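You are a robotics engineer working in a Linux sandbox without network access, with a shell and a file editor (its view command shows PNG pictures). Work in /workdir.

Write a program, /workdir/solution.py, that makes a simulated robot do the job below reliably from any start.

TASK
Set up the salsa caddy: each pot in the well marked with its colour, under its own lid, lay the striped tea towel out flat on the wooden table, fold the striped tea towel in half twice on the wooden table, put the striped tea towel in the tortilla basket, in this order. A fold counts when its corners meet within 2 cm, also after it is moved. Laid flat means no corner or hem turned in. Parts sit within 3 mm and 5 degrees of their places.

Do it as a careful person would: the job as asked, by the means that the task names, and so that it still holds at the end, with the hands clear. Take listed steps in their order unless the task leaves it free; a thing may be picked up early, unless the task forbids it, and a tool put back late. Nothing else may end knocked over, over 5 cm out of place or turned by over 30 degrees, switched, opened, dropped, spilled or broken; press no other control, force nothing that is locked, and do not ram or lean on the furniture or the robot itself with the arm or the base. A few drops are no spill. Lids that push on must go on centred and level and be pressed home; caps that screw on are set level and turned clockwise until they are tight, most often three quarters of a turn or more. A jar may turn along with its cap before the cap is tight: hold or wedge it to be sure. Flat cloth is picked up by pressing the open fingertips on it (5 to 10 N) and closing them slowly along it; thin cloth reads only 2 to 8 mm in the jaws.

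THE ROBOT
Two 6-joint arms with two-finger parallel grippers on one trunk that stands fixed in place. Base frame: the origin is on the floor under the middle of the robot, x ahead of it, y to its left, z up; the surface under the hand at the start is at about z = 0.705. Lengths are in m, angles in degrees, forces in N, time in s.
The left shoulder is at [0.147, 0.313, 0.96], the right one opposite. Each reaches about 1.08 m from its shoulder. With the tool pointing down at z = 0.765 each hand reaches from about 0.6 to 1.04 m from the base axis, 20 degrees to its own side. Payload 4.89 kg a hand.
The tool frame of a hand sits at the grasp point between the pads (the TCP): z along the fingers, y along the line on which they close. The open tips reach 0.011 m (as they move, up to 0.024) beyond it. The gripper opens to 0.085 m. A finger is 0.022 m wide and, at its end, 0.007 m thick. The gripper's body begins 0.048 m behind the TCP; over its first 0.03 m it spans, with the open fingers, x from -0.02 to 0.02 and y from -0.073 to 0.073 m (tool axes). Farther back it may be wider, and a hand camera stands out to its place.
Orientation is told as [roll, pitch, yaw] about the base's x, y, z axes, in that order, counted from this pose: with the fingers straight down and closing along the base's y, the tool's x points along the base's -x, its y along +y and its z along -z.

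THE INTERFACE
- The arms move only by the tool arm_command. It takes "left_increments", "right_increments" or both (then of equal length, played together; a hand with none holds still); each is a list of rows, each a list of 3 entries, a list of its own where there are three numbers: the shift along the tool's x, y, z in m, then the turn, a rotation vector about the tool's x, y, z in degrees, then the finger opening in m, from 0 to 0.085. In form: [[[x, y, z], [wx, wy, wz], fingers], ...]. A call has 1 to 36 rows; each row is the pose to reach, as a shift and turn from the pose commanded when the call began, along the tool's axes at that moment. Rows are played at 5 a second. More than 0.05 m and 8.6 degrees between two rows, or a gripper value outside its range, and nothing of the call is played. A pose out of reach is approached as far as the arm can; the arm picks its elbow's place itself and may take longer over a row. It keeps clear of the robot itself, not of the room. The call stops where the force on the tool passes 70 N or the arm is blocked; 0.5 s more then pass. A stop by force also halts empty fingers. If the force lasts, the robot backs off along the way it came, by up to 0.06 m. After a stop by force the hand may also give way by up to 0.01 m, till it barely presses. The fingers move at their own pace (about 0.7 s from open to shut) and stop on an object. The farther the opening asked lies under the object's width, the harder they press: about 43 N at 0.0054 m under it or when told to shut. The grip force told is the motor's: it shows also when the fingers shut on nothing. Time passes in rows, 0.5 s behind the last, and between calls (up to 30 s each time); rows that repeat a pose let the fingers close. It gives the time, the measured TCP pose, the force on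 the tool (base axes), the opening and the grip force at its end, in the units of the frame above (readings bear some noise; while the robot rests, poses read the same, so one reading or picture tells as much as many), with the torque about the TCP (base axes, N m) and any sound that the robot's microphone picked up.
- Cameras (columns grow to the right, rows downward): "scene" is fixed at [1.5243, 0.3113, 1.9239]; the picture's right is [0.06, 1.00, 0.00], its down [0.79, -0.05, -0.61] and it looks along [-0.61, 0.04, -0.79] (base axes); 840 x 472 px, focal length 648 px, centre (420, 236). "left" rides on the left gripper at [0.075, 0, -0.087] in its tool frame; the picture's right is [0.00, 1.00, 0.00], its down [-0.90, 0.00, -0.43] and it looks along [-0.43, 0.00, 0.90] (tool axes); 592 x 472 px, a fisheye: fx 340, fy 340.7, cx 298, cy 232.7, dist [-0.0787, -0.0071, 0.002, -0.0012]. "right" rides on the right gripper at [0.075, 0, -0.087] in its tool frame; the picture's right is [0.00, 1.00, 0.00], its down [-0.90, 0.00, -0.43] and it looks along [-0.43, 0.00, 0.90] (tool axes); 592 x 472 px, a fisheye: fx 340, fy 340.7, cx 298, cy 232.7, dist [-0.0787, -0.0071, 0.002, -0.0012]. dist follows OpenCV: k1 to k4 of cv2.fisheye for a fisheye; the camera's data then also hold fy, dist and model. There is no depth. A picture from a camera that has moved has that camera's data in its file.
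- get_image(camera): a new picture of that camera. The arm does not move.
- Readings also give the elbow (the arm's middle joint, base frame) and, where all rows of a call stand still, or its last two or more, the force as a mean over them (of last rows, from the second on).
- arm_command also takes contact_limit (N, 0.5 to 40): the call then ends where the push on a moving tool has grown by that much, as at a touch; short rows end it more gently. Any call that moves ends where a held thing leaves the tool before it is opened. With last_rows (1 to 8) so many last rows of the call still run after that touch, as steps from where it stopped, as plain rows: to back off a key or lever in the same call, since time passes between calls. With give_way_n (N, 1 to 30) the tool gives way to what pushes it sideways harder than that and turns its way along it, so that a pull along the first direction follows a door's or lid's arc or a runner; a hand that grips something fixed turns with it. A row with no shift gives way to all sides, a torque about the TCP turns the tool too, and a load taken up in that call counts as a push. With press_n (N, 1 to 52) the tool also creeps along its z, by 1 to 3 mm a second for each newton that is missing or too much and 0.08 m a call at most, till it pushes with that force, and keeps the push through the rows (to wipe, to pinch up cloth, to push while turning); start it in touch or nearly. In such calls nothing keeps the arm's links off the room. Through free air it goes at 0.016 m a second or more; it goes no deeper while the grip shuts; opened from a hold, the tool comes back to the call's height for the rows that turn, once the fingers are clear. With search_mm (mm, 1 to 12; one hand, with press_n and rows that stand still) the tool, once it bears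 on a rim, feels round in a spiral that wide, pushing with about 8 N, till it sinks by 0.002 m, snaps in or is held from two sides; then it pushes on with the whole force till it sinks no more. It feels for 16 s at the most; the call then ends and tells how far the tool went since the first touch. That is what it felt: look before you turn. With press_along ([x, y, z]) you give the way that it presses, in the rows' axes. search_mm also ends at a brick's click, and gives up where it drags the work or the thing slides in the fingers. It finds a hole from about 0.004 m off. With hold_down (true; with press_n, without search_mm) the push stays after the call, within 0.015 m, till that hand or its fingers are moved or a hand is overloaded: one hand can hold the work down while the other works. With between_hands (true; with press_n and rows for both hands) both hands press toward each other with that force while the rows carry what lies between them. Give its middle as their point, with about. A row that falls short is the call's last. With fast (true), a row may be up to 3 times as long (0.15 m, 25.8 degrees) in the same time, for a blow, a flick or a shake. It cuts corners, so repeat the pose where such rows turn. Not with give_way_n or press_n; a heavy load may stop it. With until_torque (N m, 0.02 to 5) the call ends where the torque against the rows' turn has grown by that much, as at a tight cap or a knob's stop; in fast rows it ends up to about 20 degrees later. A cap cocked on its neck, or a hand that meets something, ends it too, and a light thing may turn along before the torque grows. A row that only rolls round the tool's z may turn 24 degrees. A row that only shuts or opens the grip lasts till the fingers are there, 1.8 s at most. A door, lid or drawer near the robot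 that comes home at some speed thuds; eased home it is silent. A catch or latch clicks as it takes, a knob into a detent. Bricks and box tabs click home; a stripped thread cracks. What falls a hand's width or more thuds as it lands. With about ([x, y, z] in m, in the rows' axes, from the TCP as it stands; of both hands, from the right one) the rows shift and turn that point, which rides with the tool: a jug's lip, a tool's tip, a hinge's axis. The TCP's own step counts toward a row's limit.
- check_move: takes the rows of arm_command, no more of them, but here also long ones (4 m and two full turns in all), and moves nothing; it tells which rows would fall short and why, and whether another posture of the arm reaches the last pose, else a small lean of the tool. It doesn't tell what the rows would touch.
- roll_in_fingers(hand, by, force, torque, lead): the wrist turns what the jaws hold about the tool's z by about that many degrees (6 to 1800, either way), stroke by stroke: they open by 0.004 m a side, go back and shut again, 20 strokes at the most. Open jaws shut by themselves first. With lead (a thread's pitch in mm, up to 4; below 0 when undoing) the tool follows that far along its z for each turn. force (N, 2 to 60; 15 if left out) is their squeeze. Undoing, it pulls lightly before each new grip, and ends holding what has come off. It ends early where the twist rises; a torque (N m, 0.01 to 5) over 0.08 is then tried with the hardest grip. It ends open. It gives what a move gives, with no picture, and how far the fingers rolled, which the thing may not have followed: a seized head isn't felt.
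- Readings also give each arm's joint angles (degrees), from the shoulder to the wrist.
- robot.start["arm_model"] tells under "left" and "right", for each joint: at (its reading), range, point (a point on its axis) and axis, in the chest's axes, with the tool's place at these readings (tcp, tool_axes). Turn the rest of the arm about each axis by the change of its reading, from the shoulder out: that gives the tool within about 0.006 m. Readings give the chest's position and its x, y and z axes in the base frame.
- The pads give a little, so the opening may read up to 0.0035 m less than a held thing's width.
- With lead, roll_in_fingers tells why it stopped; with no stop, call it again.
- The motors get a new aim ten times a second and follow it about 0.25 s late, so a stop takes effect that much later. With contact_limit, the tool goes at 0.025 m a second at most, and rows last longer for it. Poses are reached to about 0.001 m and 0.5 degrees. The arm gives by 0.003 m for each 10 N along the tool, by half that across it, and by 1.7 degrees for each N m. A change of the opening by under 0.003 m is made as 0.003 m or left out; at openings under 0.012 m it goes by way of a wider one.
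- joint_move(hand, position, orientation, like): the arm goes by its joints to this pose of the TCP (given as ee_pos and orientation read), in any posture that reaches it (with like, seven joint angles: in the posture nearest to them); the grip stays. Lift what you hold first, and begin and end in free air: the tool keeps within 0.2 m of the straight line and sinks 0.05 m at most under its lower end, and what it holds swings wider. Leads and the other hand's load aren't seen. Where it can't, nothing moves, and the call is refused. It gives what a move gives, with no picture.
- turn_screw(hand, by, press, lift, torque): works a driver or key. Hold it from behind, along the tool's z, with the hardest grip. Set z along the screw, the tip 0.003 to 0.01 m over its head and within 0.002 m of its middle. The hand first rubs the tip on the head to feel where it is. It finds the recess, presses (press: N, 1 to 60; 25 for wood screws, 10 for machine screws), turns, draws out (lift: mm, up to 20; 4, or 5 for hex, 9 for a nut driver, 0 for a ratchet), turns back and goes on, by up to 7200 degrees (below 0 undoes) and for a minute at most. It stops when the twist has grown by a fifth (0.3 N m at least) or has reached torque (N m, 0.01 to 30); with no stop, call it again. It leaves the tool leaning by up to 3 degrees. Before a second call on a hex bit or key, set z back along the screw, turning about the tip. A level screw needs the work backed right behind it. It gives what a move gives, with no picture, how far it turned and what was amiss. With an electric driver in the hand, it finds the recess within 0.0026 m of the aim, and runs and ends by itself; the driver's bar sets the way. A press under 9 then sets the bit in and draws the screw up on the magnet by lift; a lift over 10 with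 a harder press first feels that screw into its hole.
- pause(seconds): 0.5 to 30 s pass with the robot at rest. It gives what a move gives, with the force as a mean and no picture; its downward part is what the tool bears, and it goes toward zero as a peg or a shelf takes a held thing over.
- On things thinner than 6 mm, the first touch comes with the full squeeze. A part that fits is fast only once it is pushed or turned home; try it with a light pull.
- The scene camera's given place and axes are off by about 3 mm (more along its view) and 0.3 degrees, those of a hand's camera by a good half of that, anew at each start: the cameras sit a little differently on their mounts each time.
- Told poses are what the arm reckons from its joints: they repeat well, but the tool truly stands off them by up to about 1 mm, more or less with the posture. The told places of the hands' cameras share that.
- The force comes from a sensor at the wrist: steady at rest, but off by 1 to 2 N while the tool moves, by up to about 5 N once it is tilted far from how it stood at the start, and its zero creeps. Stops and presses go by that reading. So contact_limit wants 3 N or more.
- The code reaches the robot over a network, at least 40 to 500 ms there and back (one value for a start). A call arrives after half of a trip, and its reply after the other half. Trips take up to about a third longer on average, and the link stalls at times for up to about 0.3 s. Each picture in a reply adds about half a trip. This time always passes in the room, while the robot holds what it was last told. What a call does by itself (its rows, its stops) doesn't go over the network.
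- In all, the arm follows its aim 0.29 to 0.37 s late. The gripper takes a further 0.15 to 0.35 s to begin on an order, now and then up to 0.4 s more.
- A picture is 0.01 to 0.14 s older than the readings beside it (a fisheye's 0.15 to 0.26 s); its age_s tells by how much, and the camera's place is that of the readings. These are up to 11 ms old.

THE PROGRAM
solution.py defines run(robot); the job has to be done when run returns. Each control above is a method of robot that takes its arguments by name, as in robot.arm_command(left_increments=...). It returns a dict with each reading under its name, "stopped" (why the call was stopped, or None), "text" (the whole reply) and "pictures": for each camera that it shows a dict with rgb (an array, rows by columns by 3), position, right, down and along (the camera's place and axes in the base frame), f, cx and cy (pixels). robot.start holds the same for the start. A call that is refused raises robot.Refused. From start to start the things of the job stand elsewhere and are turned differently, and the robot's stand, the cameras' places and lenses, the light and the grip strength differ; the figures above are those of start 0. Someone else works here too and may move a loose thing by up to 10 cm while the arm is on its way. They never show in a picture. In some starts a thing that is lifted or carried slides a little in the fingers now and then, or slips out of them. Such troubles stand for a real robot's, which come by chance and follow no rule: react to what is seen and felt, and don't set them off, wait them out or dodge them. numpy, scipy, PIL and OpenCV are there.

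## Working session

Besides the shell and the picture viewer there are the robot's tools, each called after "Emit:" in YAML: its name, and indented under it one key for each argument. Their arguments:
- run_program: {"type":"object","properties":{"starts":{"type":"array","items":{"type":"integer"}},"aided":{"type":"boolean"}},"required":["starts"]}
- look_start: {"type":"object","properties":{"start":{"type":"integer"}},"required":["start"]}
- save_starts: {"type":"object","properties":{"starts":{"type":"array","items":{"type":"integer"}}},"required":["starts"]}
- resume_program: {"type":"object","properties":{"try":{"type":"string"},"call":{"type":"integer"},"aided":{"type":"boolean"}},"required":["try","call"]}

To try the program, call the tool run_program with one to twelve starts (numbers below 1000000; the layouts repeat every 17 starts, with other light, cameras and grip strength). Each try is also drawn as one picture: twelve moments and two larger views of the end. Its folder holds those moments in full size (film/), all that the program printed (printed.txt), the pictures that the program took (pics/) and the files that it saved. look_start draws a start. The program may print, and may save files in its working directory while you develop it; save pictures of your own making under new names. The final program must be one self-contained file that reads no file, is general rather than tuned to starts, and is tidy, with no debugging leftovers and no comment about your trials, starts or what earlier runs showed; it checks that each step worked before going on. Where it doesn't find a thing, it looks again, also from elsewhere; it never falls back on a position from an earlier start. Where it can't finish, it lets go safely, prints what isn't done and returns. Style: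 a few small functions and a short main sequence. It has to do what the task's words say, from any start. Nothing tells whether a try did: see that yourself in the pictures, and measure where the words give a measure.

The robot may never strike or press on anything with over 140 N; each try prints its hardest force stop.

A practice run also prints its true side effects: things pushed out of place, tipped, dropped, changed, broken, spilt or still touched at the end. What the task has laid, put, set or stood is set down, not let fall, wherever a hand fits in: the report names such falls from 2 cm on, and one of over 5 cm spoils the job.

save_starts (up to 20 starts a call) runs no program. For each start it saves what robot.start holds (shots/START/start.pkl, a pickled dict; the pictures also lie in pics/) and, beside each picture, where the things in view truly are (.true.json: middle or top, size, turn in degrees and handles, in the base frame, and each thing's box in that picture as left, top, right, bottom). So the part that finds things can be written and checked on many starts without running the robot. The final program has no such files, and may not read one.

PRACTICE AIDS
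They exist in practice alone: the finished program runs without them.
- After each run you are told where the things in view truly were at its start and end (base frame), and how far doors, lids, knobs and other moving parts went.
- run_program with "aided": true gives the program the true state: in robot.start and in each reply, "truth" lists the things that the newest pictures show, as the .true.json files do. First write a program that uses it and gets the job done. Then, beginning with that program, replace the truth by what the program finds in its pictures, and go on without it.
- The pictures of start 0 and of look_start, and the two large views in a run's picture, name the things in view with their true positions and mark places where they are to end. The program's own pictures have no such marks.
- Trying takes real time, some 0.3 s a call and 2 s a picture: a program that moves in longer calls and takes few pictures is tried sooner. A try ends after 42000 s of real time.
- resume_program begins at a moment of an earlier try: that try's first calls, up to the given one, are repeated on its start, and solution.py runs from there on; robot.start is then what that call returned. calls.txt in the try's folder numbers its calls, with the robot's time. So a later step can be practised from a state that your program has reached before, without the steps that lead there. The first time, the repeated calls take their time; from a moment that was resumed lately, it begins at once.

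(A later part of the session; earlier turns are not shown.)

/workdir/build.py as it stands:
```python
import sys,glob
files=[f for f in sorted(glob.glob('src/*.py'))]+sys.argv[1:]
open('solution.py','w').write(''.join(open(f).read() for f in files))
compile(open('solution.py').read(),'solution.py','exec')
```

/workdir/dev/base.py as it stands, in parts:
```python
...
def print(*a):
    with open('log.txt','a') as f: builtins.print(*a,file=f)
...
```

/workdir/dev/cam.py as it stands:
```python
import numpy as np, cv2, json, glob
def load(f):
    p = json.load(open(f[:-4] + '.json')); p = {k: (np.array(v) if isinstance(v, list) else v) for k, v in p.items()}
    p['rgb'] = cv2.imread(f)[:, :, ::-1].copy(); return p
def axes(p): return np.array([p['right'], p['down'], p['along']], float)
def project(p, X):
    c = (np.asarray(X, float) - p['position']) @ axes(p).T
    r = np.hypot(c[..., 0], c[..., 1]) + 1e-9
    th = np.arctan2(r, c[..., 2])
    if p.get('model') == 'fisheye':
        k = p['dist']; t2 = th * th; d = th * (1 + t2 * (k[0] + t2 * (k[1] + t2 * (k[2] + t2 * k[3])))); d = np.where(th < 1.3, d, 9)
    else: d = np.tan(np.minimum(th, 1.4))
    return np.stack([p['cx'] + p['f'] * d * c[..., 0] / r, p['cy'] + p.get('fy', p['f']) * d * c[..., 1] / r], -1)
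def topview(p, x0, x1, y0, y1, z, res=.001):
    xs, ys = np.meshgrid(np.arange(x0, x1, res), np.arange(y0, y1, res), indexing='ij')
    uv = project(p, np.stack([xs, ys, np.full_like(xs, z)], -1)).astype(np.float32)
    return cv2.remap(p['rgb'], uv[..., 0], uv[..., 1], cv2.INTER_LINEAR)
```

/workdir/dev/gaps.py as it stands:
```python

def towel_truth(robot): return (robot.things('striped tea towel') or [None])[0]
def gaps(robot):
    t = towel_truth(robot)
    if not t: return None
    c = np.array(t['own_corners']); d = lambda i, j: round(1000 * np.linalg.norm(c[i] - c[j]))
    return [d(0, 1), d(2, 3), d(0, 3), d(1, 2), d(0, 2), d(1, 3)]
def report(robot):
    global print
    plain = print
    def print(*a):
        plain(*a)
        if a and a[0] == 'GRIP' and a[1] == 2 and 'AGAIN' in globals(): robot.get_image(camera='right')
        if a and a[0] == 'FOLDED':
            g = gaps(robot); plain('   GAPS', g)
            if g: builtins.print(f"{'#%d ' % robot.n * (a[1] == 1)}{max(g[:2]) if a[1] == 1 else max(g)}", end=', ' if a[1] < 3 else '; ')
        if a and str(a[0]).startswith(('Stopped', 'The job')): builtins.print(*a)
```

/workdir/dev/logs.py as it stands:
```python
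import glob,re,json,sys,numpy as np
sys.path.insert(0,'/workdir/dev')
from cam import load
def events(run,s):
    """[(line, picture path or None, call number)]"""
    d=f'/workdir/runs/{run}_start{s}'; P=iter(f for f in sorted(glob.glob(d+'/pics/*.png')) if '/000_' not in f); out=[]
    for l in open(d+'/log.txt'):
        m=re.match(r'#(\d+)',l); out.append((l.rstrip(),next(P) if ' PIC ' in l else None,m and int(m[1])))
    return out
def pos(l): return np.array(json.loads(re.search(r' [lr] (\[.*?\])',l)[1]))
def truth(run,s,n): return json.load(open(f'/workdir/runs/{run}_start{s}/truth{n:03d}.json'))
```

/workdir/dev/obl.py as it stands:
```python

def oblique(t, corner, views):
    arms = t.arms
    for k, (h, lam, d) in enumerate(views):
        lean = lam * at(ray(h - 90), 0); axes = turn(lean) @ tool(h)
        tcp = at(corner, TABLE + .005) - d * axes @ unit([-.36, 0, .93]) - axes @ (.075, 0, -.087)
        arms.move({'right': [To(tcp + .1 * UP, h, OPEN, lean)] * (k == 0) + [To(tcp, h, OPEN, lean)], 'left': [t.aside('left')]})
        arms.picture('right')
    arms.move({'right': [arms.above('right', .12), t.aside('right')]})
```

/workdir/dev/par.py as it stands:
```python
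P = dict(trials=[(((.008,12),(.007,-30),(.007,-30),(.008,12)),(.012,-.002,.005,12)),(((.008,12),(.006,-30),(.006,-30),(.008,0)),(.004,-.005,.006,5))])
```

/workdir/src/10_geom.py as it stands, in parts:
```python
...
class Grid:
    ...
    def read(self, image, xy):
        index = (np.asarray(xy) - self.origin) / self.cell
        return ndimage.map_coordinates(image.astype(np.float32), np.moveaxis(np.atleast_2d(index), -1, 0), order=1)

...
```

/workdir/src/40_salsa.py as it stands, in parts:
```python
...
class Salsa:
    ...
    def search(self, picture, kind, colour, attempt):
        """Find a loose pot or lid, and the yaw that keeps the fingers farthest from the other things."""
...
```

View /workdir/viz/a.png

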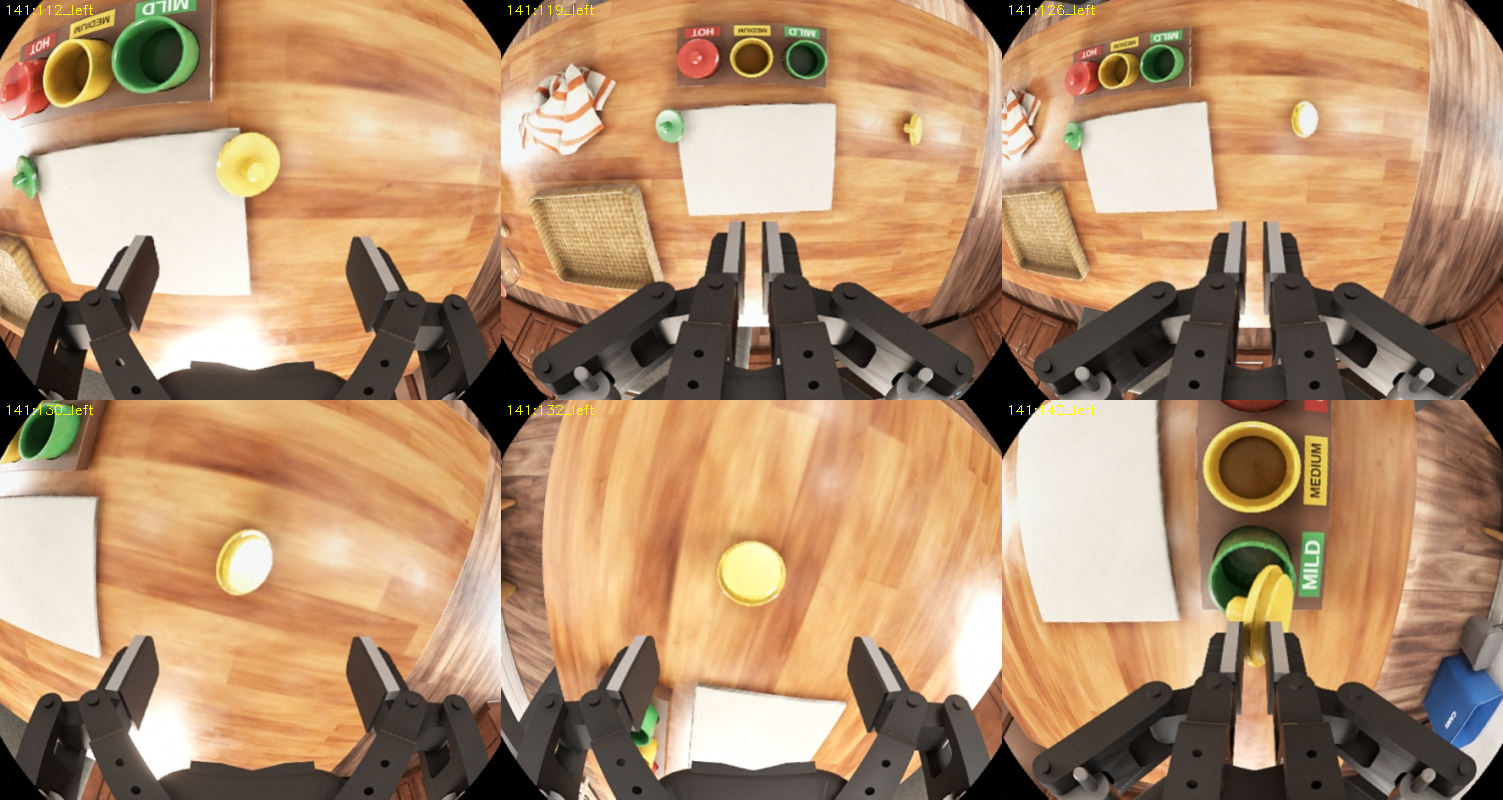

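```bash
cd /workdir; awk '/^#168 /{p=1} p{print} /^#200 /{exit}' runs/089_start139/log.txt | cut -c1-175; cat t50.py | head -40
```

```text
#168 PIC left
FOLDED 1 [0.223, 0.318] 0.98
   GAPS [4, 2, 315, 316, 316, 315]
   WHITE [-0.014, -1.0]
#169 t=347/2536 l [0.7329,0.1711,0.7699] o=[0.3,12.4,-1.2] F=[-0.5,-0.1,0.1] w=0.0475 g=0.0  
#169 t=347/2536 r [0.5478,0.1748,0.7701] o=[-0.3,0.0,-1.5] F=[-0.3,-0.6,0.2] w=0.032 g=0.0  
#170 PIC left
   STEP 0.0 0.77
#171 PIC right
   STEP -0.0005 0.74
   STEP 0.003 0.76
#172 t=349/2545 r [0.5475,0.1726,0.7702] o=[-0.2,0.1,-1.4] F=[-0.3,-0.7,0.2] w=0.032 g=0.1  
#173 t=352/2564 r [0.547,0.1733,0.7308] o=[-0.2,0.1,-1.4] F=[-0.5,-0.7,2.3] w=0.032 g=0.8 {'contact_limit': 4} stopped in row 10 (right hand): the force on the tool changed by
#174 t=353/2583 r [0.547,0.1733,0.7306] o=[-0.2,0.1,-1.4] F=[-0.7,-1.0,4.3] w=0.032 g=0.1 {'press_n': 5} 
#175 t=355/2619 r [0.5472,0.1732,0.7315] o=[-0.1,-0.1,-1.4] F=[1.2,-0.2,5.0] w=0.0108 g=0.4 {'press_n': 5} 
   TOWEL [[0.527,0.025,0.709],[0.522,0.028,0.711],[0.526,0.322,0.708],[0.529,0.327,0.706]] open 0.5 top 0.721
#176 t=357/2649 r [0.5472,0.1731,0.7326] o=[-0.2,-0.1,-1.4] F=[0.2,0.0,0.7] w=0.0029 g=10.7  
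   TOWEL [[0.527,0.025,0.71],[0.52,0.033,0.709],[0.523,0.315,0.708],[0.529,0.327,0.706]] open 0.49 top 0.723
TOP 0.0029 [0.5271, 0.1737] [0.7326, 0.1725]
#177 t=359/2685 r [0.5751,0.1721,0.7423] o=[-0.2,-0.1,-1.4] F=[-0.9,-0.1,0.3] w=0.0029 g=11.4  
   TOWEL [[0.527,0.025,0.711],[0.522,0.044,0.709],[0.523,0.304,0.708],[0.529,0.327,0.706]] open 0.5 top 0.733
#178 PIC right
   STEP 0.0025 0.64
   STEP 0.0015 0.65
BOTTOM [0.5296, 0.1736]
#179 t=361/2712 r [0.5756,0.172,0.7357] o=[-0.2,-0.1,-1.4] F=[-0.3,-0.4,0.4] w=0.0029 g=11.4  
   TOWEL [[0.528,0.025,0.71],[0.524,0.044,0.71],[0.524,0.303,0.707],[0.529,0.327,0.706]] open 0.5 top 0.727
#180 t=362/2729 r [0.5765,0.1723,0.7321] o=[-0.1,-0.1,-1.4] F=[-0.7,-0.3,0.8] w=0.0029 g=11.5 {'press_n': 5} 
   TOWEL [[0.528,0.025,0.71],[0.524,0.044,0.71],[0.525,0.302,0.707],[0.529,0.327,0.706]] open 0.5 top 0.725
#181 t=364/2758 r [0.5767,0.1724,0.7304] o=[-0.1,0.3,-1.4] F=[-2.0,-1.5,6.3] w=0.0263 g=0.0 {'press_n': 5} 
   TOWEL [[0.53,0.022,0.71],[0.525,0.041,0.71],[0.525,0.305,0.708],[0.53,0.328,0.706]] open 0.51 top 0.726
#182 t=365/2772 r [0.5764,0.1722,0.763] o=[-0.1,0.3,-1.4] F=[0.2,-0.8,0.0] w=0.0263 g=0.0  
   TOWEL [[0.53,0.021,0.71],[0.525,0.04,0.71],[0.525,0.306,0.708],[0.531,0.33,0.706]] open 0.51 top 0.726
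#183 t=367/2779 l [0.7325,0.1728,0.77] o=[0.3,12.4,-0.3] F=[-0.9,0.1,-0.7] w=0.0475 g=0.1  
#183 t=367/2779 r [0.5296,0.1734,0.7707] o=[-0.2,-0.2,-0.5] F=[0.0,-0.6,0.1] w=0.0403 g=0.0  
#184 t=370/2801 l [0.7326,0.1727,0.73] o=[0.3,12.3,-0.3] F=[-0.7,0.5,1.0] w=0.0479 g=0.2 {'contact_limit': 4} stopped in row 10 (left hand): the force on the tool changed by a
#184 t=370/2801 r [0.5301,0.174,0.7294] o=[-0.2,-0.2,-0.5] F=[-0.4,-1.0,0.5] w=0.0403 g=0.1 {'contact_limit': 4} stopped in row 10 (left hand): the force on the tool changed b
   TOWEL [[0.53,0.021,0.71],[0.525,0.04,0.71],[0.525,0.307,0.708],[0.531,0.33,0.706]] open 0.51 top 0.726
#185 t=371/2817 l [0.7323,0.1723,0.7295] o=[0.1,12.1,-0.3] F=[0.1,-0.1,5.5] w=0.0479 g=1.3 {'press_n': 6} 
#185 t=371/2817 r [0.53,0.1742,0.7285] o=[-0.1,-0.3,-0.5] F=[-1.2,-1.8,7.7] w=0.0403 g=1.2 {'press_n': 6} 
#186 t=379/2921 l [0.7326,0.172,0.7324] o=[-0.1,12.0,-0.5] F=[-0.6,-1.5,6.1] w=0.0119 g=1.9 {'press_n': 6} 
#186 t=379/2921 r [0.5301,0.1743,0.7303] o=[0.3,-0.2,-0.5] F=[-1.0,0.5,5.9] w=0.0108 g=0.0 {'press_n': 6} 
   TOWEL [[0.53,0.034,0.71],[0.527,0.048,0.709],[0.525,0.298,0.708],[0.532,0.319,0.706]] open 0.46 top 0.74
#187 t=380/2950 l [0.7322,0.1728,0.7325] o=[0.4,12.4,-0.4] F=[-0.8,-0.1,2.3] w=0.0043 g=9.1  
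#187 t=380/2950 r [0.5302,0.1742,0.7302] o=[0.2,-0.2,-0.5] F=[-0.7,-0.8,2.6] w=0.0025 g=10.8  
   TOWEL [[0.53,0.036,0.71],[0.527,0.049,0.709],[0.524,0.296,0.708],[0.529,0.315,0.706]] open 0.46 top 0.74
#188 t=382/2977 l [0.7321,0.1729,0.7616] o=[0.3,12.4,-0.4] F=[-0.7,-0.4,-0.9] w=0.0043 g=9.6  
#188 t=382/2977 r [0.5298,0.1737,0.7598] o=[0.2,-0.2,-0.5] F=[0.0,-0.5,-0.4] w=0.0025 g=10.7  
   TOWEL [[0.53,0.04,0.71],[0.527,0.054,0.709],[0.524,0.291,0.708],[0.53,0.31,0.706]] open 0.43 top 0.764
GRIP 2 0.0025 0.0043
#189 PIC right
#190 t=388/3095 l [0.4363,0.2414,0.8012] o=[0.5,11.5,90.1] F=[-0.1,-0.4,0.6] w=0.0043 g=8.7  
#190 t=388/3095 r [0.4363,0.0419,0.8001] o=[0.1,0.4,90.2] F=[0.0,-0.4,0.2] w=0.0025 g=11.4  
   TOWEL [[0.444,0.04,0.635],[0.452,0.058,0.622],[0.434,0.038,0.651],[0.436,0.039,0.633]] open 0.07 top 0.792
#191 t=394/3217 l [0.6759,0.2429,0.7379] o=[12.5,11.4,92.5] F=[-1.3,-0.4,-0.6] w=0.004 g=8.0  
#191 t=394/3217 r [0.676,0.0413,0.7379] o=[12.0,0.5,90.4] F=[-0.3,-0.7,-0.2] w=0.0025 g=11.4  
   TOWEL [[0.533,0.043,0.706],[0.517,0.059,0.706],[0.54,0.038,0.711],[0.531,0.039,0.707]] open 0.25 top 0.734
#192 t=396/3241 l [0.6758,0.243,0.7379] o=[12.5,11.4,92.5] F=[-1.3,-0.2,-0.7] w=0.0202 g=0.0  
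#192 t=396/3241 r [0.6761,0.0414,0.738] o=[12.0,0.5,90.4] F=[-0.5,-0.6,-0.1] w=0.0194 g=0.1  
   TOWEL [[0.533,0.043,0.706],[0.517,0.059,0.706],[0.54,0.038,0.711],[0.531,0.039,0.707]] open 0.26 top 0.729
#193 t=397/3259 l [0.6834,0.2438,0.7779] o=[12.5,11.4,92.5] F=[-0.8,-0.5,-1.4] w=0.0202 g=0.0  
#193 t=397/3259 r [0.6838,0.0408,0.7781] o=[12.0,0.5,90.4] F=[-0.5,-0.5,0.5] w=0.0194 g=0.1  
   TOWEL [[0.532,0.043,0.706],[0.517,0.059,0.706],[0.542,0.038,0.711],[0.53,0.039,0.708]] open 0.27 top 0.726
#194 t=399/3263 l [0.6847,0.2429,0.8677] o=[12.4,11.4,92.5] F=[-1.4,-0.6,-0.6] w=0.0202 g=0.1  
#194 t=399/3263 r [0.6839,0.0411,0.8681] o=[11.9,0.5,90.4] F=[-0.6,-0.1,0.2] w=0.0194 g=0.1  
#195 t=402/3274 l [0.6629,0.1692,1.1579] o=[0.5,0.4,0.0] F=[-0.4,-0.2,0.0] w=0.0853 g=0.1  
#195 t=402/3274 r [0.6075,-0.2466,1.081] o=[-0.5,0.1,0.0] F=[-0.1,-0.5,-0.2] w=0.0853 g=0.1  
#196 PIC left
#197 t=404/3282 l [0.6217,0.1489,1.0059] o=[0.0,0.1,0.1] F=[0.3,-0.2,0.8] w=0.0853 g=0.1  
#197 t=404/3282 r [0.6075,-0.2463,1.0808] o=[-0.4,0.0,0.1] F=[-0.4,-0.1,-0.3] w=0.0853 g=0.1  
#198 PIC left
FOLDED 2 [0.168, 0.223] 0.92
   GAPS [22, 12, 5, 33, 12, 24]
#199 t=408/3297 l [0.6055,0.5918,1.08] o=[0.0,0.1,0.0] F=[0.0,-0.8,0.7] w=0.0853 g=0.0  
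#199 t=408/3297 r [0.5483,0.0201,0.8246] o=[0.1,-11.5,90.3] F=[0.0,0.2,-0.5] w=0.0853 g=0.1  
#200 PIC right
import sys,glob,json,re; sys.path.insert(0,'dev')
from logs import *
import cv2,os
src=''.join(open(f).read() for f in sorted(glob.glob('src/*.py'))); r3=lambda v,n=3: np.round(np.asarray(v,float),n).tolist()
exec(src)
def cases(runs):
    for run in runs:
      for d in sorted(glob.glob(f'runs/{run}_start*')):
        s=d.split('start')[1]; E=events(run,s); last=None
        g={h:colour_gains(load(f'{d}/pics/000_{h}.png')) for h in SIDE} if glob.glob(d+'/pics/000_left.png') else None
        for i,(l,p,n) in enumerate(E):
            if l.startswith('OBLIQUE'):
                p,n=[(p,n) for l,p,n in E[i:] if p][int(os.environ.get("V",0))*(not l.endswith("3"))]
                T=[t for t in truth(run,s,n) if 'towel' in t['name']][0]
                over=[p for l,p,n in E[:i] if p and 'left' in p][-1]
                yield f'{s}#{n}', l.endswith('3'), balanced(load(p),g['right']), balanced(load(over),g['left']), np.array(T['own_corners'])
if __name__=='__main__':
    ims=[]
    for name,basket,pic,over,c in cases(sys.argv[1:]):
        m=c[:,:2].min(0); G=Grid((m[0]-.025,m[0]+.085),(m[1]-.025,m[1]+.075),.0004); z=c[:,2].mean()
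        im=sample(pic,G.points(z))[0][...,::-1].clip(0,255).astype(np.uint8).copy()
        for k in np.argsort(c[:,2]):
            u=(onto_level(pic,c[k],z)-G.origin)/G.cell; cv2.circle(im,(int(u[1]),int(u[0])),2,(255,0,0) if k==c[:,2].argmax() else (0,160,0),-1)
        cv2.putText(im,f"{name} {round(1000*max(np.linalg.norm(a-b) for a in c for b in c))} z{1000*(c[:,2].max()-TABLE):.0f}",(2,14),0,.5,(0,0,0)); ims.append(im[:270,:245])
    ims+=[0*ims[0]]*(-len(ims)%6); cv2.imwrite('viz/a.png',np.vstack([np.hstack(ims[i:i+6]) for i in range(0,len(ims),6)]))
```

```bash
cd /workdir; cat dev/logs.py; cat > t55.py <<'E'
exec(open('t50.py').read().split("def cases")[0])
# pictures after a log key, cropped:  t55.py RUN key nth x0 y0 x1 y1 cols scale
run,key,nth=sys.argv[1],sys.argv[2],int(sys.argv[3]); x0,y0,x1,y1,cols=map(int,sys.argv[4:9]); sc=float(sys.argv[9]); ims=[]
for d in sorted(glob.glob(f'runs/{run}_start*')):
    s=d.split('start')[1]; E=events(run,s)
    for i,(l,p,n) in enumerate(E):
        if l.strip().startswith(key):
            P=[(p,n) for l,p,n in E[i:] if p] if nth>=0 else [(p,n) for l,p,n in E[:i] if p]
            if len(P)<=max(nth,0): continue
            p,n=P[nth]; im=cv2.imread(p)[y0:y1,x0:x1]; im=cv2.resize(im,None,fx=sc,fy=sc,interpolation=cv2.INTER_CUBIC)
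            g=[l for l,_,_ in E[i:] if 'GAPS' in l or 'LOST' in l][:1]
            cv2.putText(im,f"{s}#{n} {l.strip()[len(key):]}",(2,14),0,.5,(0,0,0)); cv2.putText(im,g[0].strip()[5:].replace(' ','') if g else '',(2,30),0,.5,(160,0,0)); ims.append(im)
ims+=[0*ims[0]]*(-len(ims)%cols); cv2.imwrite('viz/a.png',np.vstack([np.hstack(ims[i:i+cols]) for i in range(0,len(ims),cols)]))
E
python3 t55.py 089 'GRIP 2' 0 130 130 466 400 6 0.85
```

```text
import glob,re,json,sys,numpy as np
sys.path.insert(0,'/workdir/dev')
from cam import load
def events(run,s):
    """[(line, picture path or None, call number)]"""
    d=f'/workdir/runs/{run}_start{s}'; P=iter(f for f in sorted(glob.glob(d+'/pics/*.png')) if '/000_' not in f); out=[]
    for l in open(d+'/log.txt'):
        m=re.match(r'#(\d+)',l); out.append((l.rstrip(),next(P) if ' PIC ' in l else None,m and int(m[1])))
    return out
def pos(l): return np.array(json.loads(re.search(r' [lr] (\[.*?\])',l)[1]))
def truth(run,s,n): return json.load(open(f'/workdir/runs/{run}_start{s}/truth{n:03d}.json'))
```

View /workdir/viz/a.png

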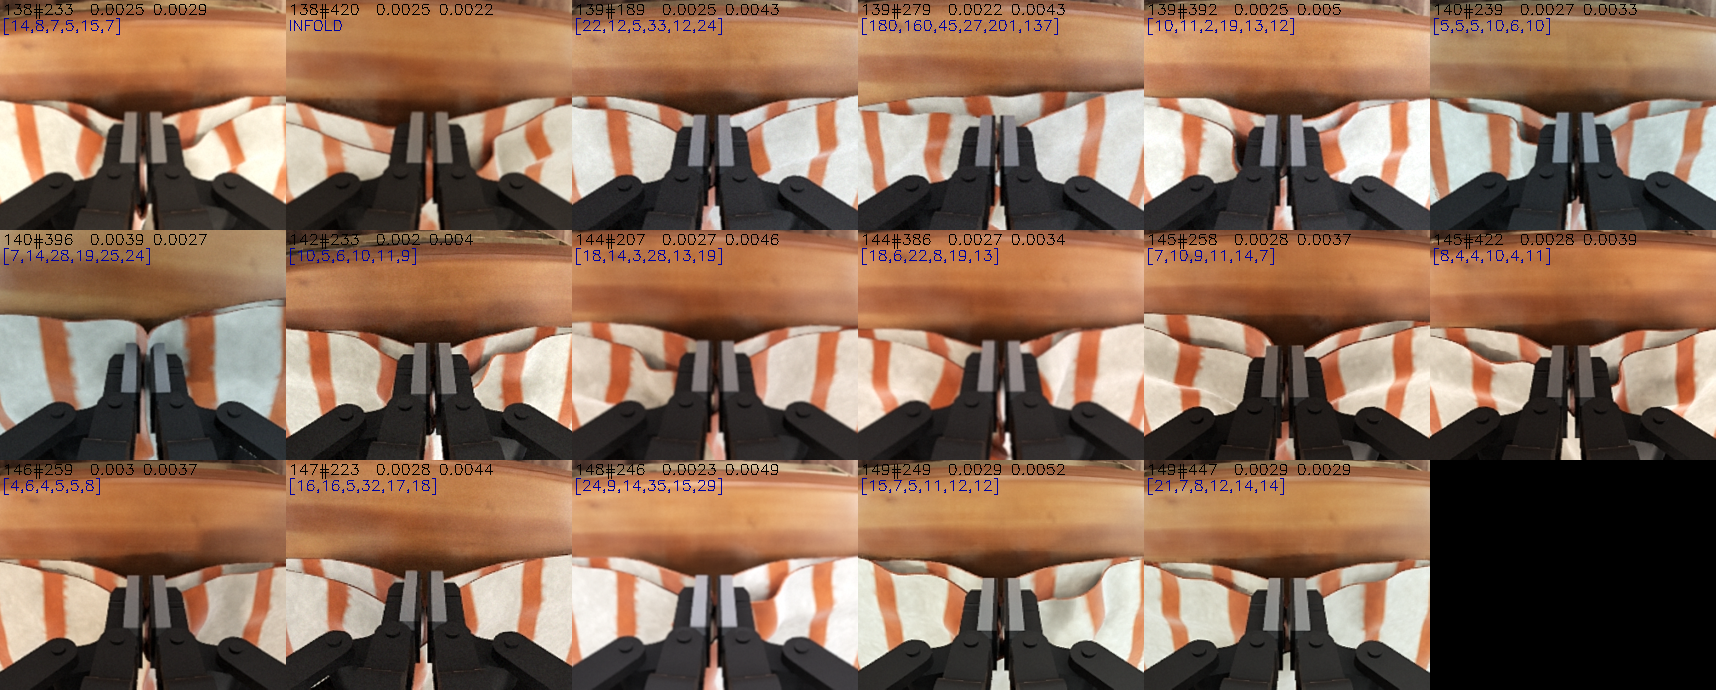

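```bash
cd /workdir; ls runs | sed 's/_start.*//' | uniq -c | awk '$1>3' | tr '\n' ' '; cat > t56.py <<'E'
import sys,glob,re,json,numpy as np
def C(l): return np.array(json.loads(re.search(r'(\[\[.*\]\])',l)[1]))
def P(l): return np.array(json.loads(re.search(r' [lr] (\[.*?\])',l)[1]))
I=lambda v: str(np.rint(1000*np.asarray(v)).astype(int).tolist()).replace(' ','')
for run in sys.argv[1:]:
  for d in sorted(glob.glob(f'runs/{run}_start*')):
    L=open(d+'/log.txt').read().split('\n'); last=None; st=0; hand={}; steps=[]
    for i,l in enumerate(L):
        if 'TOWEL' in l: last=C(l)
        m=re.match(r'#(\d+) t=\S+ ([lr]) ',l)
        if m: n=int(m[1]); hand[m[2]]=P(l)
        if l.startswith('FOLDED 1'):
            c=last; pairs=[]
            for a,b in ((0,1),(2,3)):
                t,b=(a,b) if c[a,2]>c[b,2] else (b,a); pairs.append((c[b,1],t,b))
            pairs.sort(); (_,tr,br),(_,tl,bl)=pairs; o=[tr,br,bl,tl]
            out=f"{d[5:8]}:{d.split('start')[1]:>3}#{n} o{''.join(map(str,o))} e{I((c[tr]-c[br]+c[tl]-c[bl])[:2]/2)}"; st=1; steps=[]
        if st and 'WHITE' in l: out+=' W'+('+' if '-' not in l.split(',')[1] else '-')
        if st and 'STEP' in l: steps.append(float(l.split()[1]))
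        if st and l.startswith('TOP'): out+=' top'+l.split()[1][4:]
        if st and l.startswith('GRIP 2'):
            out+=' g'+','.join(w[4:] for w in l.split()[2:])+' y'+I(last[o,1]-hand['r'][1]); st=2
        elif st==2 and 'TOWEL' in l and last[:,2].max()<.7:
            out+=' hang z'+I(hand['r'][2]-last[o,2]-.16)+' y'+I(last[o,1]-hand['r'][1]); st=3
        if st and l.startswith('FOLDED 2'):
            mid=(last[br]+last[bl])/2
            print(out,'end x'+I(last[o,0]-mid[0]),'y'+I(last[o,1]-mid[1]),round(1000*max(np.linalg.norm(a-b) for a in last for b in last))); st=0
E
python3 t56.py 075 080 089
```

```text
      6 004      12 006      10 007       8 008      12 009      12 013      12 017      12 049      12 075      12 080      12 089 075: 74#109 o1032 e[1,2] top28 g25,19 y[-121,-138,137,118] hang z[10,7,6,3] y[22,-13,-10,13] end x[-1,1,-1,-3] y[25,-2,2,26] 30
075: 75#80 o2301 e[-5,1] top28 g28,48 y[-127,-136,136,125] hang z[4,8,5,7] y[6,4,2,15] end x[6,-1,1,-4] y[-1,2,-2,6] 12
075: 75#204 o2301 e[-1,-5] top28 g28,37 y[-124,-137,137,110] hang z[4,8,5,5] y[12,1,-4,29] end x[4,-1,1,-3] y[8,3,-3,11] 15
075: 76#88 o1032 e[0,2] top49 end x[2,3,-3,-2] y[-139,-140,140,142] 282
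075: 76#205 o3210 e[-1,7] top27 g27,41 y[-114,-135,135,125] hang z[-8,6,6,-5] y[11,5,7,11] end x[12,1,-1,3] y[2,1,-1,-2] 14
075: 76#372 o3210 e[-1,4] top27 g27,41 y[-116,-136,133,121] hang z[0,7,1,6] y[19,11,15,22] end x[-1,-1,1,-7] y[7,0,-1,5] 13
075: 77#291 o0123 e[-12,-13] top28 g16,44 y[-136,-115,120,139] end x[0,-3,3,10] y[-24,-14,13,-31] 45
075: 78#132 o1032 e[-1,3] top29 g29,49 y[-124,-136,136,115] hang z[7,8,6,4] y[13,1,2,16] end x[1,0,0,5] y[7,0,0,2] 9
075: 78#272 o1032 e[1,7] top29 g23,32 y[-115,-138,137,119] hang z[3,7,6,1] y[17,2,3,10] end x[2,0,0,7] y[9,1,-1,-2] 15
075: 79#91 o1032 e[1,-1] top29 g24,4 y[-122,-137,135,119] end x[1,-8,8,15] y[-6,-3,3,18] 31
075: 80#174 o1032 e[1,-3] top29 g29,23 y[-124,-136,136,117] hang z[6,6,5,1] y[28,3,-1,10] end x[-1,1,-2,3] y[8,1,-2,0] 11
075: 80#353 o3201 e[4,-2] top23 g2,41 y[-135,-126,135,101] hang z[248,244,251,229] y[512,494,512,481] end x[14,-12,12,-56] y[-2,-12,13,62] 96
075: 81#127 o2301 e[-1,-3] top28 g25,53 y[-122,-135,136,117] hang z[6,8,6,6] y[7,1,-2,19] end x[1,-1,1,-5] y[6,2,-2,16] 19
075: 81#357 o3210 e[1,6] top28 g25,56 y[-114,-135,137,119] hang z[0,7,7,-2] y[20,-2,-1,2] end x[1,0,0,7] y[7,0,0,0] 14
075: 82#72 o1032 e[-1,3] top28 g28,4 y[-120,-133,136,116] hang z[5,3,6,4] y[23,19,3,8] end x[1,3,-3,-5] y[12,10,-10,-8] 21
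075: 83#86 o2301 e[-2,-4] top28 g28,37 y[-128,-136,134,116] hang z[5,6,6,3] y[6,3,-1,10] end x[1,0,0,-4] y[4,2,-2,8] 11
075: 83#217 o1032 e[-1,6] top28 g28,4 y[-117,-134,134,122] hang z[-1,6,4,7] y[10,2,4,12] end x[-1,2,-2,-4] y[7,1,-1,2] 9
075: 83#426 o2301 e[1,-6] top28 g28,47 y[-119,-136,133,106] hang z[17,6,6,-12] y[35,3,-3,5] end x[-9,-1,1,13] y[14,1,-2,4] 24
075: 84#148 o1032 e[0,4] top24 g29,43 y[-120,-135,130,115] hang z[3,8,4,4] y[10,3,4,12] end x[-1,-2,2,-3] y[4,-1,1,4] 13
075: 85#218 o1032 e[-1,4] top29 g19,51 y[-115,-134,137,119] hang z[3,6,7,4] y[14,4,6,10] end x[2,2,-2,-3] y[4,1,-1,3] 8
075: 85#407 o1032 e[-1,6] top29 g19,38 y[-114,-136,136,115] hang z[-1,6,6,4] y[19,2,6,9] end x[1,2,-2,-4] y[4,-1,1,3] 9
080: 86#138 o1032 e[-1,6] top29 g29,41 y[-118,-134,136,114] hang z[6,7,8,4] y[14,4,0,13] end x[1,2,-1,3] y[10,3,-2,-1] 14
080: 88#110 o1032 e[0,2] top24 g27,36 y[-117,-136,136,115] hang z[1,9,8,5] y[19,-6,-5,13] end x[1,0,0,7] y[14,3,-3,2] 17
080: 89#127 o1032 e[-1,3] top25 g27,32 y[-113,-138,136,117] hang z[5,8,8,3] y[2,-7,-6,7] end x[2,1,-1,2] y[9,1,-2,7] 12
080: 90#104 o1032 e[-1,2] top4 end x[-1,1,-1,-2] y[-137,-139,139,141] 280
080: 92#90 o0132 e[2,-1] top29 g29,41 y[-134,-117,135,124] hang z[6,3,5,6] y[-7,10,-4,7] end x[1,-1,1,1] y[-3,5,-5,-3] 10
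080: 93#88 o1032 e[0,2] top27 g27,47 y[-119,-136,136,103] hang z[4,6,8,5] y[8,-3,-4,5] end x[1,2,-2,-1] y[8,1,-2,5] 11
080: 94#104 o1032 e[1,-2] top25 g29,47 y[-124,-135,137,110] hang z[13,7,8,-5] y[17,-2,-1,-1] end x[-6,1,-1,11] y[14,1,-1,-3] 24
080: 95#104 o1032 e[-1,-1] top29 g24,36 y[-113,-135,136,110] hang z[19,6,6,-13] y[25,2,1,-3] end x[-15,0,-1,14] y[19,1,-1,-5] 38
080: 96#91 o1032 e[-1,1] top2 g23,36 y[-122,-136,135,110] hang z[18,8,6,-12] y[15,-8,-6,-10] end x[-13,3,-3,10] y[18,-1,1,-6] 33
080: 97#155 o1032 e[-2,2] top47 g47,43 y[-143,-142,142,144] hang z[1,5,-3,7] y[-14,-19,-17,-20] end x[7,1,-1,-5] y[-3,-1,1,-2] 15
089:138#211 o2301 e[2,-6] W+ top29 g25,29 y[-123,-136,136,104] hang z[6,8,5,0] y[15,1,-5,34] end x[2,0,0,2] y[11,4,-4,9] 15
089:138#398 o1032 e[12,-3] W- top25 g25,22 y[-119,-138,135,110] end x[-38,9,-9,-12] y[-52,-12,12,55] 112
089:139#167 o1032 e[-2,1] W- top29 g25,43 y[-120,-134,136,117] hang z[18,5,7,-11] y[16,-2,-3,-4] end x[-14,1,-1,11] y[18,2,-2,-3] 33
089:139#257 o3210 e[-3,6] W+ top25 g22,43 y[-133,-159,147,119] hang z[26,104,99,-11] y[39,151,147,-2] end x[68,-1,1,101] y[-129,11,-11,-160] 201
089:139#370 o1032 e[1,-1] W- top29 g25,5 y[-119,-136,136,117] hang z[9,7,5,-11] y[9,-4,-3,-2] end x[-2,0,1,9] y[10,1,-1,-1] 19
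089:140#217 o1032 e[-4,12] W- top27 g27,33 y[-107,-136,136,125] hang z[1,7,6,2] y[3,-3,-3,1] end x[2,1,-1,-4] y[6,2,-2,1] 10
089:140#380 o2301 e[-7,-2] W+ top39 g39,27 y[-144,-142,136,134] hang z[4,7,2,-1] y[-23,-16,-46,-37] end x[14,2,-2,4] y[6,14,-14,-10] 28
089:142#211 o2301 e[-1,-8] W+ top27 g2,4 y[-117,-134,136,111] hang z[3,6,6,1] y[7,0,-3,9] end x[2,1,-1,-3] y[6,3,-3,6] 11
089:144#185 o1032 e[1,1] W- top23 g27,46 y[-120,-134,135,118] hang z[13,6,8,-12] y[22,1,1,-3] end x[-9,1,-1,12] y[16,1,-1,-2] 28
089:144#364 o3210 e[-2,4] W+ top27 g27,34 y[-124,-136,134,115] hang z[8,8,6,-9] y[13,3,3,-1] end x[1,0,0,16] y[8,2,-2,-8] 22
089:145#236 o1032 e[1,4] W- top28 g28,37 y[-120,-130,134,120] hang z[3,6,5,-5] y[-1,-7,-1,-1] end x[2,4,-4,-3] y[5,-2,2,5] 14
089:145#400 o1032 e[-3,8] W- top28 g28,39 y[-115,-136,135,117] hang z[4,7,6,5] y[9,-2,-1,4] end x[1,0,0,-2] y[9,1,-2,1] 11
089:146#237 o1032 e[-1,0] W- top3 g3,37 y[-118,-133,137,120] hang z[3,6,7,3] y[9,3,2,10] end x[0,1,-1,0] y[6,2,-1,5] 8
089:147#201 o1032 e[5,-4] W- top28 g28,44 y[-118,-132,136,113] hang z[16,5,8,-11] y[20,1,0,-4] end x[-8,1,-1,14] y[15,2,-2,-7] 32
089:148#224 o1032 e[-1,3] W- top29 g23,49 y[-115,-134,124,112] hang z[16,7,-5,-13] y[24,-1,6,-7] end x[-17,-4,4,8] y[19,-2,2,-5] 35
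089:149#227 o2301 e[1,-5] W+ top23 g29,52 y[-119,-136,136,107] hang z[6,8,8,4] y[8,-1,-7,8] end x[3,1,0,-3] y[8,3,-3,12] 15
089:149#425 o2301 e[1,-6] W+ top23 g29,29 y[-121,-137,136,111] hang z[5,5,7,5] y[9,2,-7,16] end x[0,-1,0,-7] y[10,4,-4,15] 21
```

```bash
cd /workdir; grep -m1 '^#104 t\|^#103 t' runs/080_start95/log.txt | cut -c1-40; grep -m1 '^#90 t\|^#91 t' runs/080_start96/log.txt | cut -c1-40; grep -m1 '^#185 t' runs/089_start144/log.txt | cut -c1-40; ls runs/080_start96 | grep -v truth; cat dev/x.py; ls -t dev | head -12; cat x.sh; sed -n 88,96p runs/080_start96/calls.txt; awk '/^#91 /{p=1} p{print} /^#116 /{exit}' runs/080_start96/log.txt | cut -c1-150
```

```text
#104 t=241/2516 l [0.6513,0.1169,1.0056]
#91 t=213/2107 l [0.5563,0.1652,1.0048] 
#185 t=385/3169 l [0.5106,0.161,1.006] o
calls.txt
film
film.png
log.txt
pics
printed.txt
solution.py

# helpers for resumed experiments
colour_gains = lambda picture: np.ones(3)
def begin(robot):
    robot.start.setdefault('pictures', {}); [robot.start['pictures'].setdefault(h, None) for h in SIDE]
    robot = Logged(robot); arms = Arms(robot)
    if not robot.things('wooden table') or not robot.things('striped tea towel'): robot.get_image(camera='left')
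    tx, ty, _ = (robot.things('wooden table') or [{'top': (.686, -.136, 0)}])[0]['top']
    t = Towel(arms, Caddy({'red': np.array([tx - .346 + .14, ty + .256 + .33])}, ray(0)))
    for b in robot.things('tortilla basket'):
        if 'top' in b: t.basket = Box(np.array(b['top'][:2]), b['yaw'] + 90, BASKET)
    return robot, arms, t
def own(robot): return np.array(robot.things('striped tea towel')[0]['own_corners'])
def say(robot, arms, what):
    c = own(robot); V = lambda i, j: np.round(1000 * (c[i] - c[j])).astype(int).tolist(); D = lambda i, j: round(1000 * np.linalg.norm(c[i] - c[j]))
    pairs = [(i, j) for i in range(4) for j in range(i) if D(i, j) < 130]
    builtins.print(f'#{robot.n}', what, 'w', arms.opening('left'), arms.opening('right'), 'z', np.round(1000 * c[:, 2] - 705).astype(int).tolist(), ' '.join(f'{i}{j}:{V(i, j)}'.replace(' ', '') for i, j in pairs))
def pair(middle, angle, half, z=None, lean=0):
    return {hand: To((lambda xy: xy if z is None else at(xy, z))(np.add(middle, side * half * ray(angle))), angle, None, side * lean * at(ray(angle + 90), 0)) for hand, side in SIDE.items()}
def ways(*pairs): return {hand: [p[hand] for p in pairs] for hand in SIDE}
def land(robot, t, middle, angle, half, length, x, lean=0, push=0.035):
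    arms, high = t.arms, TOUCH + length + 0.035
    t.carry(ways(pair(middle, angle, half, high, lean)), 0.025); say(robot, arms, 'hang')
    back = (max(t.edge - 0.05, 0.3), t.y)
    t.carry(ways(*[pair(middle + (back - middle) * k / 4, angle + (90 - angle) * k / 4, half, high, lean) for k in range(1, 5)], pair(back, 90, half, TOUCH + 0.07, lean)), 0.025); say(robot, arms, 'beyond')
    t.carry(ways(pair((t.edge + 0.03, t.y), 90, half, TOUCH + 0.03, lean), pair((t.edge + x - 0.025, t.y), 90, half, TOUCH + 0.025, lean), pair((t.edge + x, t.y), 90, half, TOUCH + 0.008, lean)), 0.02); say(robot, arms, 'drawn')
    arms.move({hand: [To(opening=0.02)] for hand in SIDE})
    arms.move(ways(pair((t.edge + x + push, t.y), 90, half, TOUCH + 0.008, lean)), step=0.012)
    t.rise(); say(robot, arms, 'released')
def nip(robot, t, hand, xy, yaw, force, opening, rows=1, lean=None, until=0.012):
    arms = t.arms; M = lambda *w, **k: arms.move({hand: list(w)}, **k)
    M(*[To(at(xy, TOUCH + r), yaw, opening, lean) for r in (0.08, 0.02)])
    M(arms.above(hand, -0.03), step=0.005, contact_limit=4)
    M(*[To()] * (2 + int(force > 12) * 4), press_n=force); z = arms.position(hand)[2]; f = arms.force(hand)[2]
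    M(*[To(opening=o) for o in np.linspace(opening, until, rows + 1)[1:]], press_n=force); w = arms.opening(hand); f2 = arms.force(hand)[2]
    M(arms.above(hand, 0.003 + 0.0003 * max(force - 8, 0))._replace(opening=0))
    M(arms.above(hand, 0.04), step=0.015)
    say(robot, arms, f'F{force} o{opening} rows{rows} z{z} f{f},{f2} w{w}')
def unnip(t, hand, opening):
    arms = t.arms; M = lambda *w, **k: arms.move({hand: list(w)}, **k)
    M(arms.above(hand, -0.04), step=0.015); M(To(), To(opening=opening), To(), press_n=3); M(arms.above(hand, 0.06))
def tilted(middle, half, rise, lean, tilt, opening=None):
    return {h: w._replace(opening=opening, lean=Rotation.from_matrix(turn([0, tilt, 0]) @ turn(w.lean)).as_rotvec(degrees=True)) for h, w in pair(middle, 90, half, TOUCH + rise, lean).items()}
def draw(robot, t, half, x, lean, tilt=35, y=None):
    arms = t.arms; y = t.y if y is None else y
    t.carry(ways(tilted((t.edge + 0.03, t.y), half, 0.03, lean, 0), tilted((t.edge + x - 0.025, y), half, 0.025, lean, tilt), tilted((t.edge + x, y), half, 0.009, lean, tilt)), 0.02); say(robot, arms, 'drawn')
    arms.move({hand: [To(opening=0.018)] for hand in SIDE}); say(robot, arms, 'opened')
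    arms.move(ways(tilted((t.edge + x + 0.04, y), half, 0.035, lean, tilt)), step=0.015)
    t.rise(); say(robot, arms, f"released top {robot.things('striped tea towel')[0]['top_z']}")
full.py
cfg.py
reach.py
par.py
e62.py
e61.py
e60.py
e59.py
old60e.py
e58.py
e57.py
e56.py
#!/bin/bash
# x.sh eNN "dict args"
echo "P = dict($2)" > dev/par.py; python3 build.py dev/log.py dev/x.py dev/gaps.py dev/obl.py dev/par.py dev/$1.py
88 207.8 s arm_command
89 211.0 s arm_command
90 211.2 s get_image
91 213.0 s arm_command
92 213.2 s get_image
93 217.0 s arm_command
94 217.2 s get_image
95 217.5 s get_image
96 218.7 s arm_command
#91 t=213/2107 l [0.5563,0.1652,1.0048] o=[0.0,0.2,-0.1] F=[0.6,-0.4,-0.1] w=0.0851 g=0.0  
#91 t=213/2107 r [0.5088,-0.2471,1.08] o=[-0.1,0.1,0.2] F=[0.4,0.6,-0.1] w=0.0851 g=0.0  
#92 PIC left
FOLDED 1 [0.225, 0.322] 0.97
   GAPS [2, 5, 315, 317, 317, 315]
#93 t=217/2123 l [0.6336,0.1723,0.7702] o=[0.3,12.0,-0.4] F=[0.7,0.2,-0.2] w=0.0485 g=0.2  
#93 t=217/2123 r [0.4488,0.1728,0.7694] o=[-0.5,0.2,0.0] F=[0.3,0.5,-0.4] w=0.032 g=0.2  
#94 PIC left
   STEP -0.0005 0.74
#95 PIC right
   STEP -0.0025 0.72
   STEP 0.0045 0.77
#96 t=219/2132 r [0.4468,0.1684,0.7706] o=[-0.4,0.1,0.0] F=[0.2,0.7,-0.4] w=0.032 g=0.0  
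#97 t=222/2149 r [0.4469,0.1687,0.7312] o=[-0.4,0.1,0.0] F=[0.0,-0.2,1.4] w=0.032 g=0.6 {'contact_limit': 4} stopped in row 10 (right hand): the force
   TOWEL [[0.431,0.014,0.706],[0.431,0.014,0.708],[0.431,0.331,0.71],[0.432,0.329,0.706]] open 0.51 top 0.714
#98 t=223/2164 r [0.4469,0.1687,0.7309] o=[-0.4,0.1,0.0] F=[-0.5,-0.6,3.5] w=0.0323 g=0.2 {'press_n': 5} 
#99 t=225/2197 r [0.4468,0.1686,0.7317] o=[0.0,0.0,0.0] F=[-0.1,0.3,4.9] w=0.0116 g=1.4 {'press_n': 5} 
   TOWEL [[0.428,0.02,0.706],[0.427,0.021,0.707],[0.424,0.32,0.71],[0.43,0.325,0.706]] open 0.51 top 0.718
#100 t=227/2219 r [0.4466,0.1683,0.7326] o=[-0.1,0.0,-0.1] F=[0.3,0.1,0.2] w=0.002 g=20.1  
   TOWEL [[0.428,0.02,0.706],[0.422,0.026,0.706],[0.414,0.311,0.709],[0.43,0.325,0.706]] open 0.5 top 0.721
TOP 0.002 [0.4264, 0.1686] [0.6342, 0.1725]
#101 t=229/2250 r [0.4729,0.1678,0.7428] o=[-0.1,0.1,0.0] F=[-0.4,0.6,0.2] w=0.002 g=19.4  
   TOWEL [[0.428,0.02,0.708],[0.421,0.035,0.706],[0.414,0.304,0.709],[0.43,0.324,0.706]] open 0.48 top 0.722
#102 PIC right
   STEP 0.006 0.5
   STEP -0.0005 0.84
BOTTOM [0.4324, 0.1691]
#103 t=231/2279 r [0.4813,0.1689,0.7357] o=[0.0,0.0,0.0] F=[-0.1,0.4,0.3] w=0.002 g=19.7  
   TOWEL [[0.428,0.02,0.708],[0.422,0.042,0.706],[0.415,0.3,0.709],[0.43,0.324,0.706]] open 0.48 top 0.722
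#104 t=232/2296 r [0.4815,0.1688,0.7327] o=[0.0,0.0,0.0] F=[0.1,0.8,1.7] w=0.002 g=19.2 {'press_n': 5} 
   TOWEL [[0.428,0.02,0.708],[0.423,0.042,0.706],[0.415,0.3,0.709],[0.43,0.324,0.706]] open 0.48 top 0.722
#105 t=235/2341 r [0.4814,0.1686,0.7306] o=[-0.1,0.0,-0.1] F=[-0.2,0.8,4.0] w=0.036 g=0.0 {'press_n': 5} 
   TOWEL [[0.433,0.013,0.708],[0.426,0.034,0.706],[0.413,0.297,0.708],[0.429,0.323,0.706]] open 0.48 top 0.724
#106 t=236/2356 r [0.4811,0.168,0.7636] o=[-0.1,0.1,-0.1] F=[0.0,0.3,-0.4] w=0.036 g=0.0  
   TOWEL [[0.433,0.012,0.708],[0.427,0.033,0.706],[0.413,0.3,0.709],[0.429,0.323,0.706]] open 0.49 top 0.728
#107 t=238/2361 l [0.6334,0.1724,0.7703] o=[0.3,12.0,0.7] F=[0.7,-0.2,-1.1] w=0.0485 g=0.1  
#107 t=238/2361 r [0.4337,0.1688,0.7704] o=[-0.1,0.2,0.9] F=[0.1,0.3,-0.6] w=0.0399 g=0.0  
#108 t=241/2381 l [0.6336,0.173,0.7298] o=[0.3,12.0,0.7] F=[1.0,-0.3,-0.8] w=0.0485 g=0.1 {'contact_limit': 4} stopped in row 10 (right hand): the for
#108 t=241/2381 r [0.434,0.1692,0.7299] o=[-0.1,0.2,0.9] F=[-0.7,0.4,1.8] w=0.0399 g=0.1 {'contact_limit': 4} stopped in row 10 (right hand): the forc
   TOWEL [[0.434,0.012,0.708],[0.427,0.033,0.706],[0.413,0.3,0.709],[0.429,0.323,0.706]] open 0.49 top 0.728
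#109 t=242/2393 l [0.6336,0.1726,0.7288] o=[0.1,11.7,0.7] F=[-0.4,-0.3,7.4] w=0.0492 g=1.5 {'press_n': 6} 
#109 t=242/2393 r [0.434,0.1695,0.7296] o=[0.1,0.1,0.9] F=[-0.4,-0.3,4.4] w=0.0403 g=0.4 {'press_n': 6} 
#110 t=245/2427 l [0.6344,0.1729,0.7318] o=[0.1,12.0,0.7] F=[1.3,-1.5,5.5] w=0.0112 g=0.0 {'press_n': 6} 
#110 t=245/2427 r [0.4339,0.1699,0.7314] o=[0.1,-0.1,0.9] F=[1.1,1.4,5.3] w=0.0125 g=1.3 {'press_n': 6} 
   TOWEL [[0.434,0.021,0.707],[0.431,0.036,0.707],[0.415,0.289,0.708],[0.43,0.311,0.706]] open 0.46 top 0.736
#111 t=246/2451 l [0.6332,0.173,0.7319] o=[0.1,11.8,0.7] F=[1.1,-0.4,-0.7] w=0.0036 g=19.5  
#111 t=246/2451 r [0.4333,0.169,0.7315] o=[-0.4,-0.1,0.9] F=[-0.2,0.0,1.7] w=0.0023 g=19.2  
   TOWEL [[0.433,0.024,0.707],[0.431,0.039,0.707],[0.411,0.282,0.708],[0.427,0.307,0.706]] open 0.45 top 0.736
#112 t=248/2475 l [0.633,0.1731,0.7611] o=[0.1,11.8,0.7] F=[1.0,-0.1,-1.6] w=0.0036 g=19.4  
#112 t=248/2475 r [0.4335,0.169,0.7616] o=[-0.2,0.3,0.9] F=[0.0,0.6,-1.2] w=0.0023 g=19.8  
   TOWEL [[0.431,0.033,0.707],[0.429,0.047,0.707],[0.411,0.279,0.71],[0.427,0.304,0.706]] open 0.43 top 0.764
GRIP 2 0.0023 0.0036
#113 PIC right
#114 t=254/2602 l [0.3362,0.2391,0.7996] o=[-0.2,11.5,90.0] F=[0.1,0.1,-0.3] w=0.0036 g=19.6  
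#114 t=254/2602 r [0.3367,0.043,0.8004] o=[0.3,0.3,89.8] F=[0.3,0.8,-0.8] w=0.0023 g=20.0  
   TOWEL [[0.348,0.035,0.632],[0.343,0.058,0.622],[0.332,0.033,0.652],[0.332,0.037,0.634]] open 0.08 top 0.792
#115 t=258/2667 l [0.576,0.2416,0.738] o=[12.1,11.6,92.4] F=[-0.2,0.5,0.4] w=0.0036 g=19.6  
#115 t=258/2667 r [0.5766,0.0417,0.7373] o=[12.1,0.3,90.1] F=[-0.3,1.0,-0.2] w=0.0023 g=19.8  
   TOWEL [[0.434,0.035,0.706],[0.418,0.053,0.711],[0.44,0.03,0.711],[0.428,0.037,0.706]] open 0.26 top 0.73
#116 t=259/2688 l [0.5759,0.2417,0.738] o=[12.1,11.6,92.4] F=[0.4,0.2,-0.6] w=0.0195 g=0.0  
```

```bash
cd /workdir; python3 t54.py 089 142:287:301:315:329:343:357:371:385 143:228:242:256:270:284:298:312:326; for s in 142 143; do grep LOOK runs/089_start$s/log.txt | sed -n 6,16p; done
```

```text
LOOK [0.58, 45.17] [2.1, 51.9, 2.6, 8.6] [0.268, 0.501]
LOOK [0.85, 8.41] [0.7, 0.6, 1.3, 0.9] [0.316, 0.439]
LOOK [0.96, 2.68] [0.7, 0.7, 1.2, 0.8] [0.314, 0.44]
LOOK [0.95, 5.43] [0.6, 1.3, 1.0, 0.7] [0.317, 0.438]
LOOK [0.96, 2.9] [0.8, 0.7, 0.9, 0.7] [0.318, 0.44]
LOOK [0.95, 5.45] [0.7, 1.5, 0.7, 0.7] [0.316, 0.438]
LOOK [0.91, 6.0] [0.7, 1.4, 0.6, 0.6] [0.315, 0.437]
LOOK [0.96, 3.17] [1.0, 0.8, 1.2, 0.9] [0.318, 0.438]
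LOOK [0.97, 1.73] [0.5, 0.9, 0.9, 0.8] [0.32, 0.438]
LOOK [0.53, 13.3] [3.1, 4.0, 6.9, 4.7] [0.248, 0.516]
LOOK [1.0, 1.03] [0.6, 1.1, 1.2, 0.7] [0.318, 0.438]
LOOK [0.85, 7.46] [0.6, 1.3, 0.8, 0.8] [0.333, 0.391]
LOOK [0.97, 2.6] [0.7, 2.3, 0.7, 0.9] [0.316, 0.436]
LOOK [0.97, 2.17] [0.7, 1.6, 0.7, 0.7] [0.318, 0.439]
LOOK [0.97, 2.01] [0.7, 1.8, 0.9, 0.7] [0.319, 0.438]
LOOK [0.99, 2.19] [0.7, 2.4, 0.9, 0.8] [0.319, 0.438]
LOOK [0.96, 2.73] [0.6, 3.0, 1.0, 0.8] [0.318, 0.434]
LOOK [0.98, 2.36] [0.8, 2.2, 0.8, 0.8] [0.318, 0.438]
LOOK [0.98, 2.29] [0.5, 2.4, 0.8, 0.8] [0.318, 0.436]
LOOK [0.58, 12.14] [2.3, 7.1, 4.1, 8.0] [0.246, 0.498]
LOOK [0.82, 5.85] [0.7, 1.4, 2.2, 1.3] [0.32, 0.413]
LOOK [0.98, 2.08] [0.6, 1.3, 0.8, 1.2] [0.316, 0.437]
```

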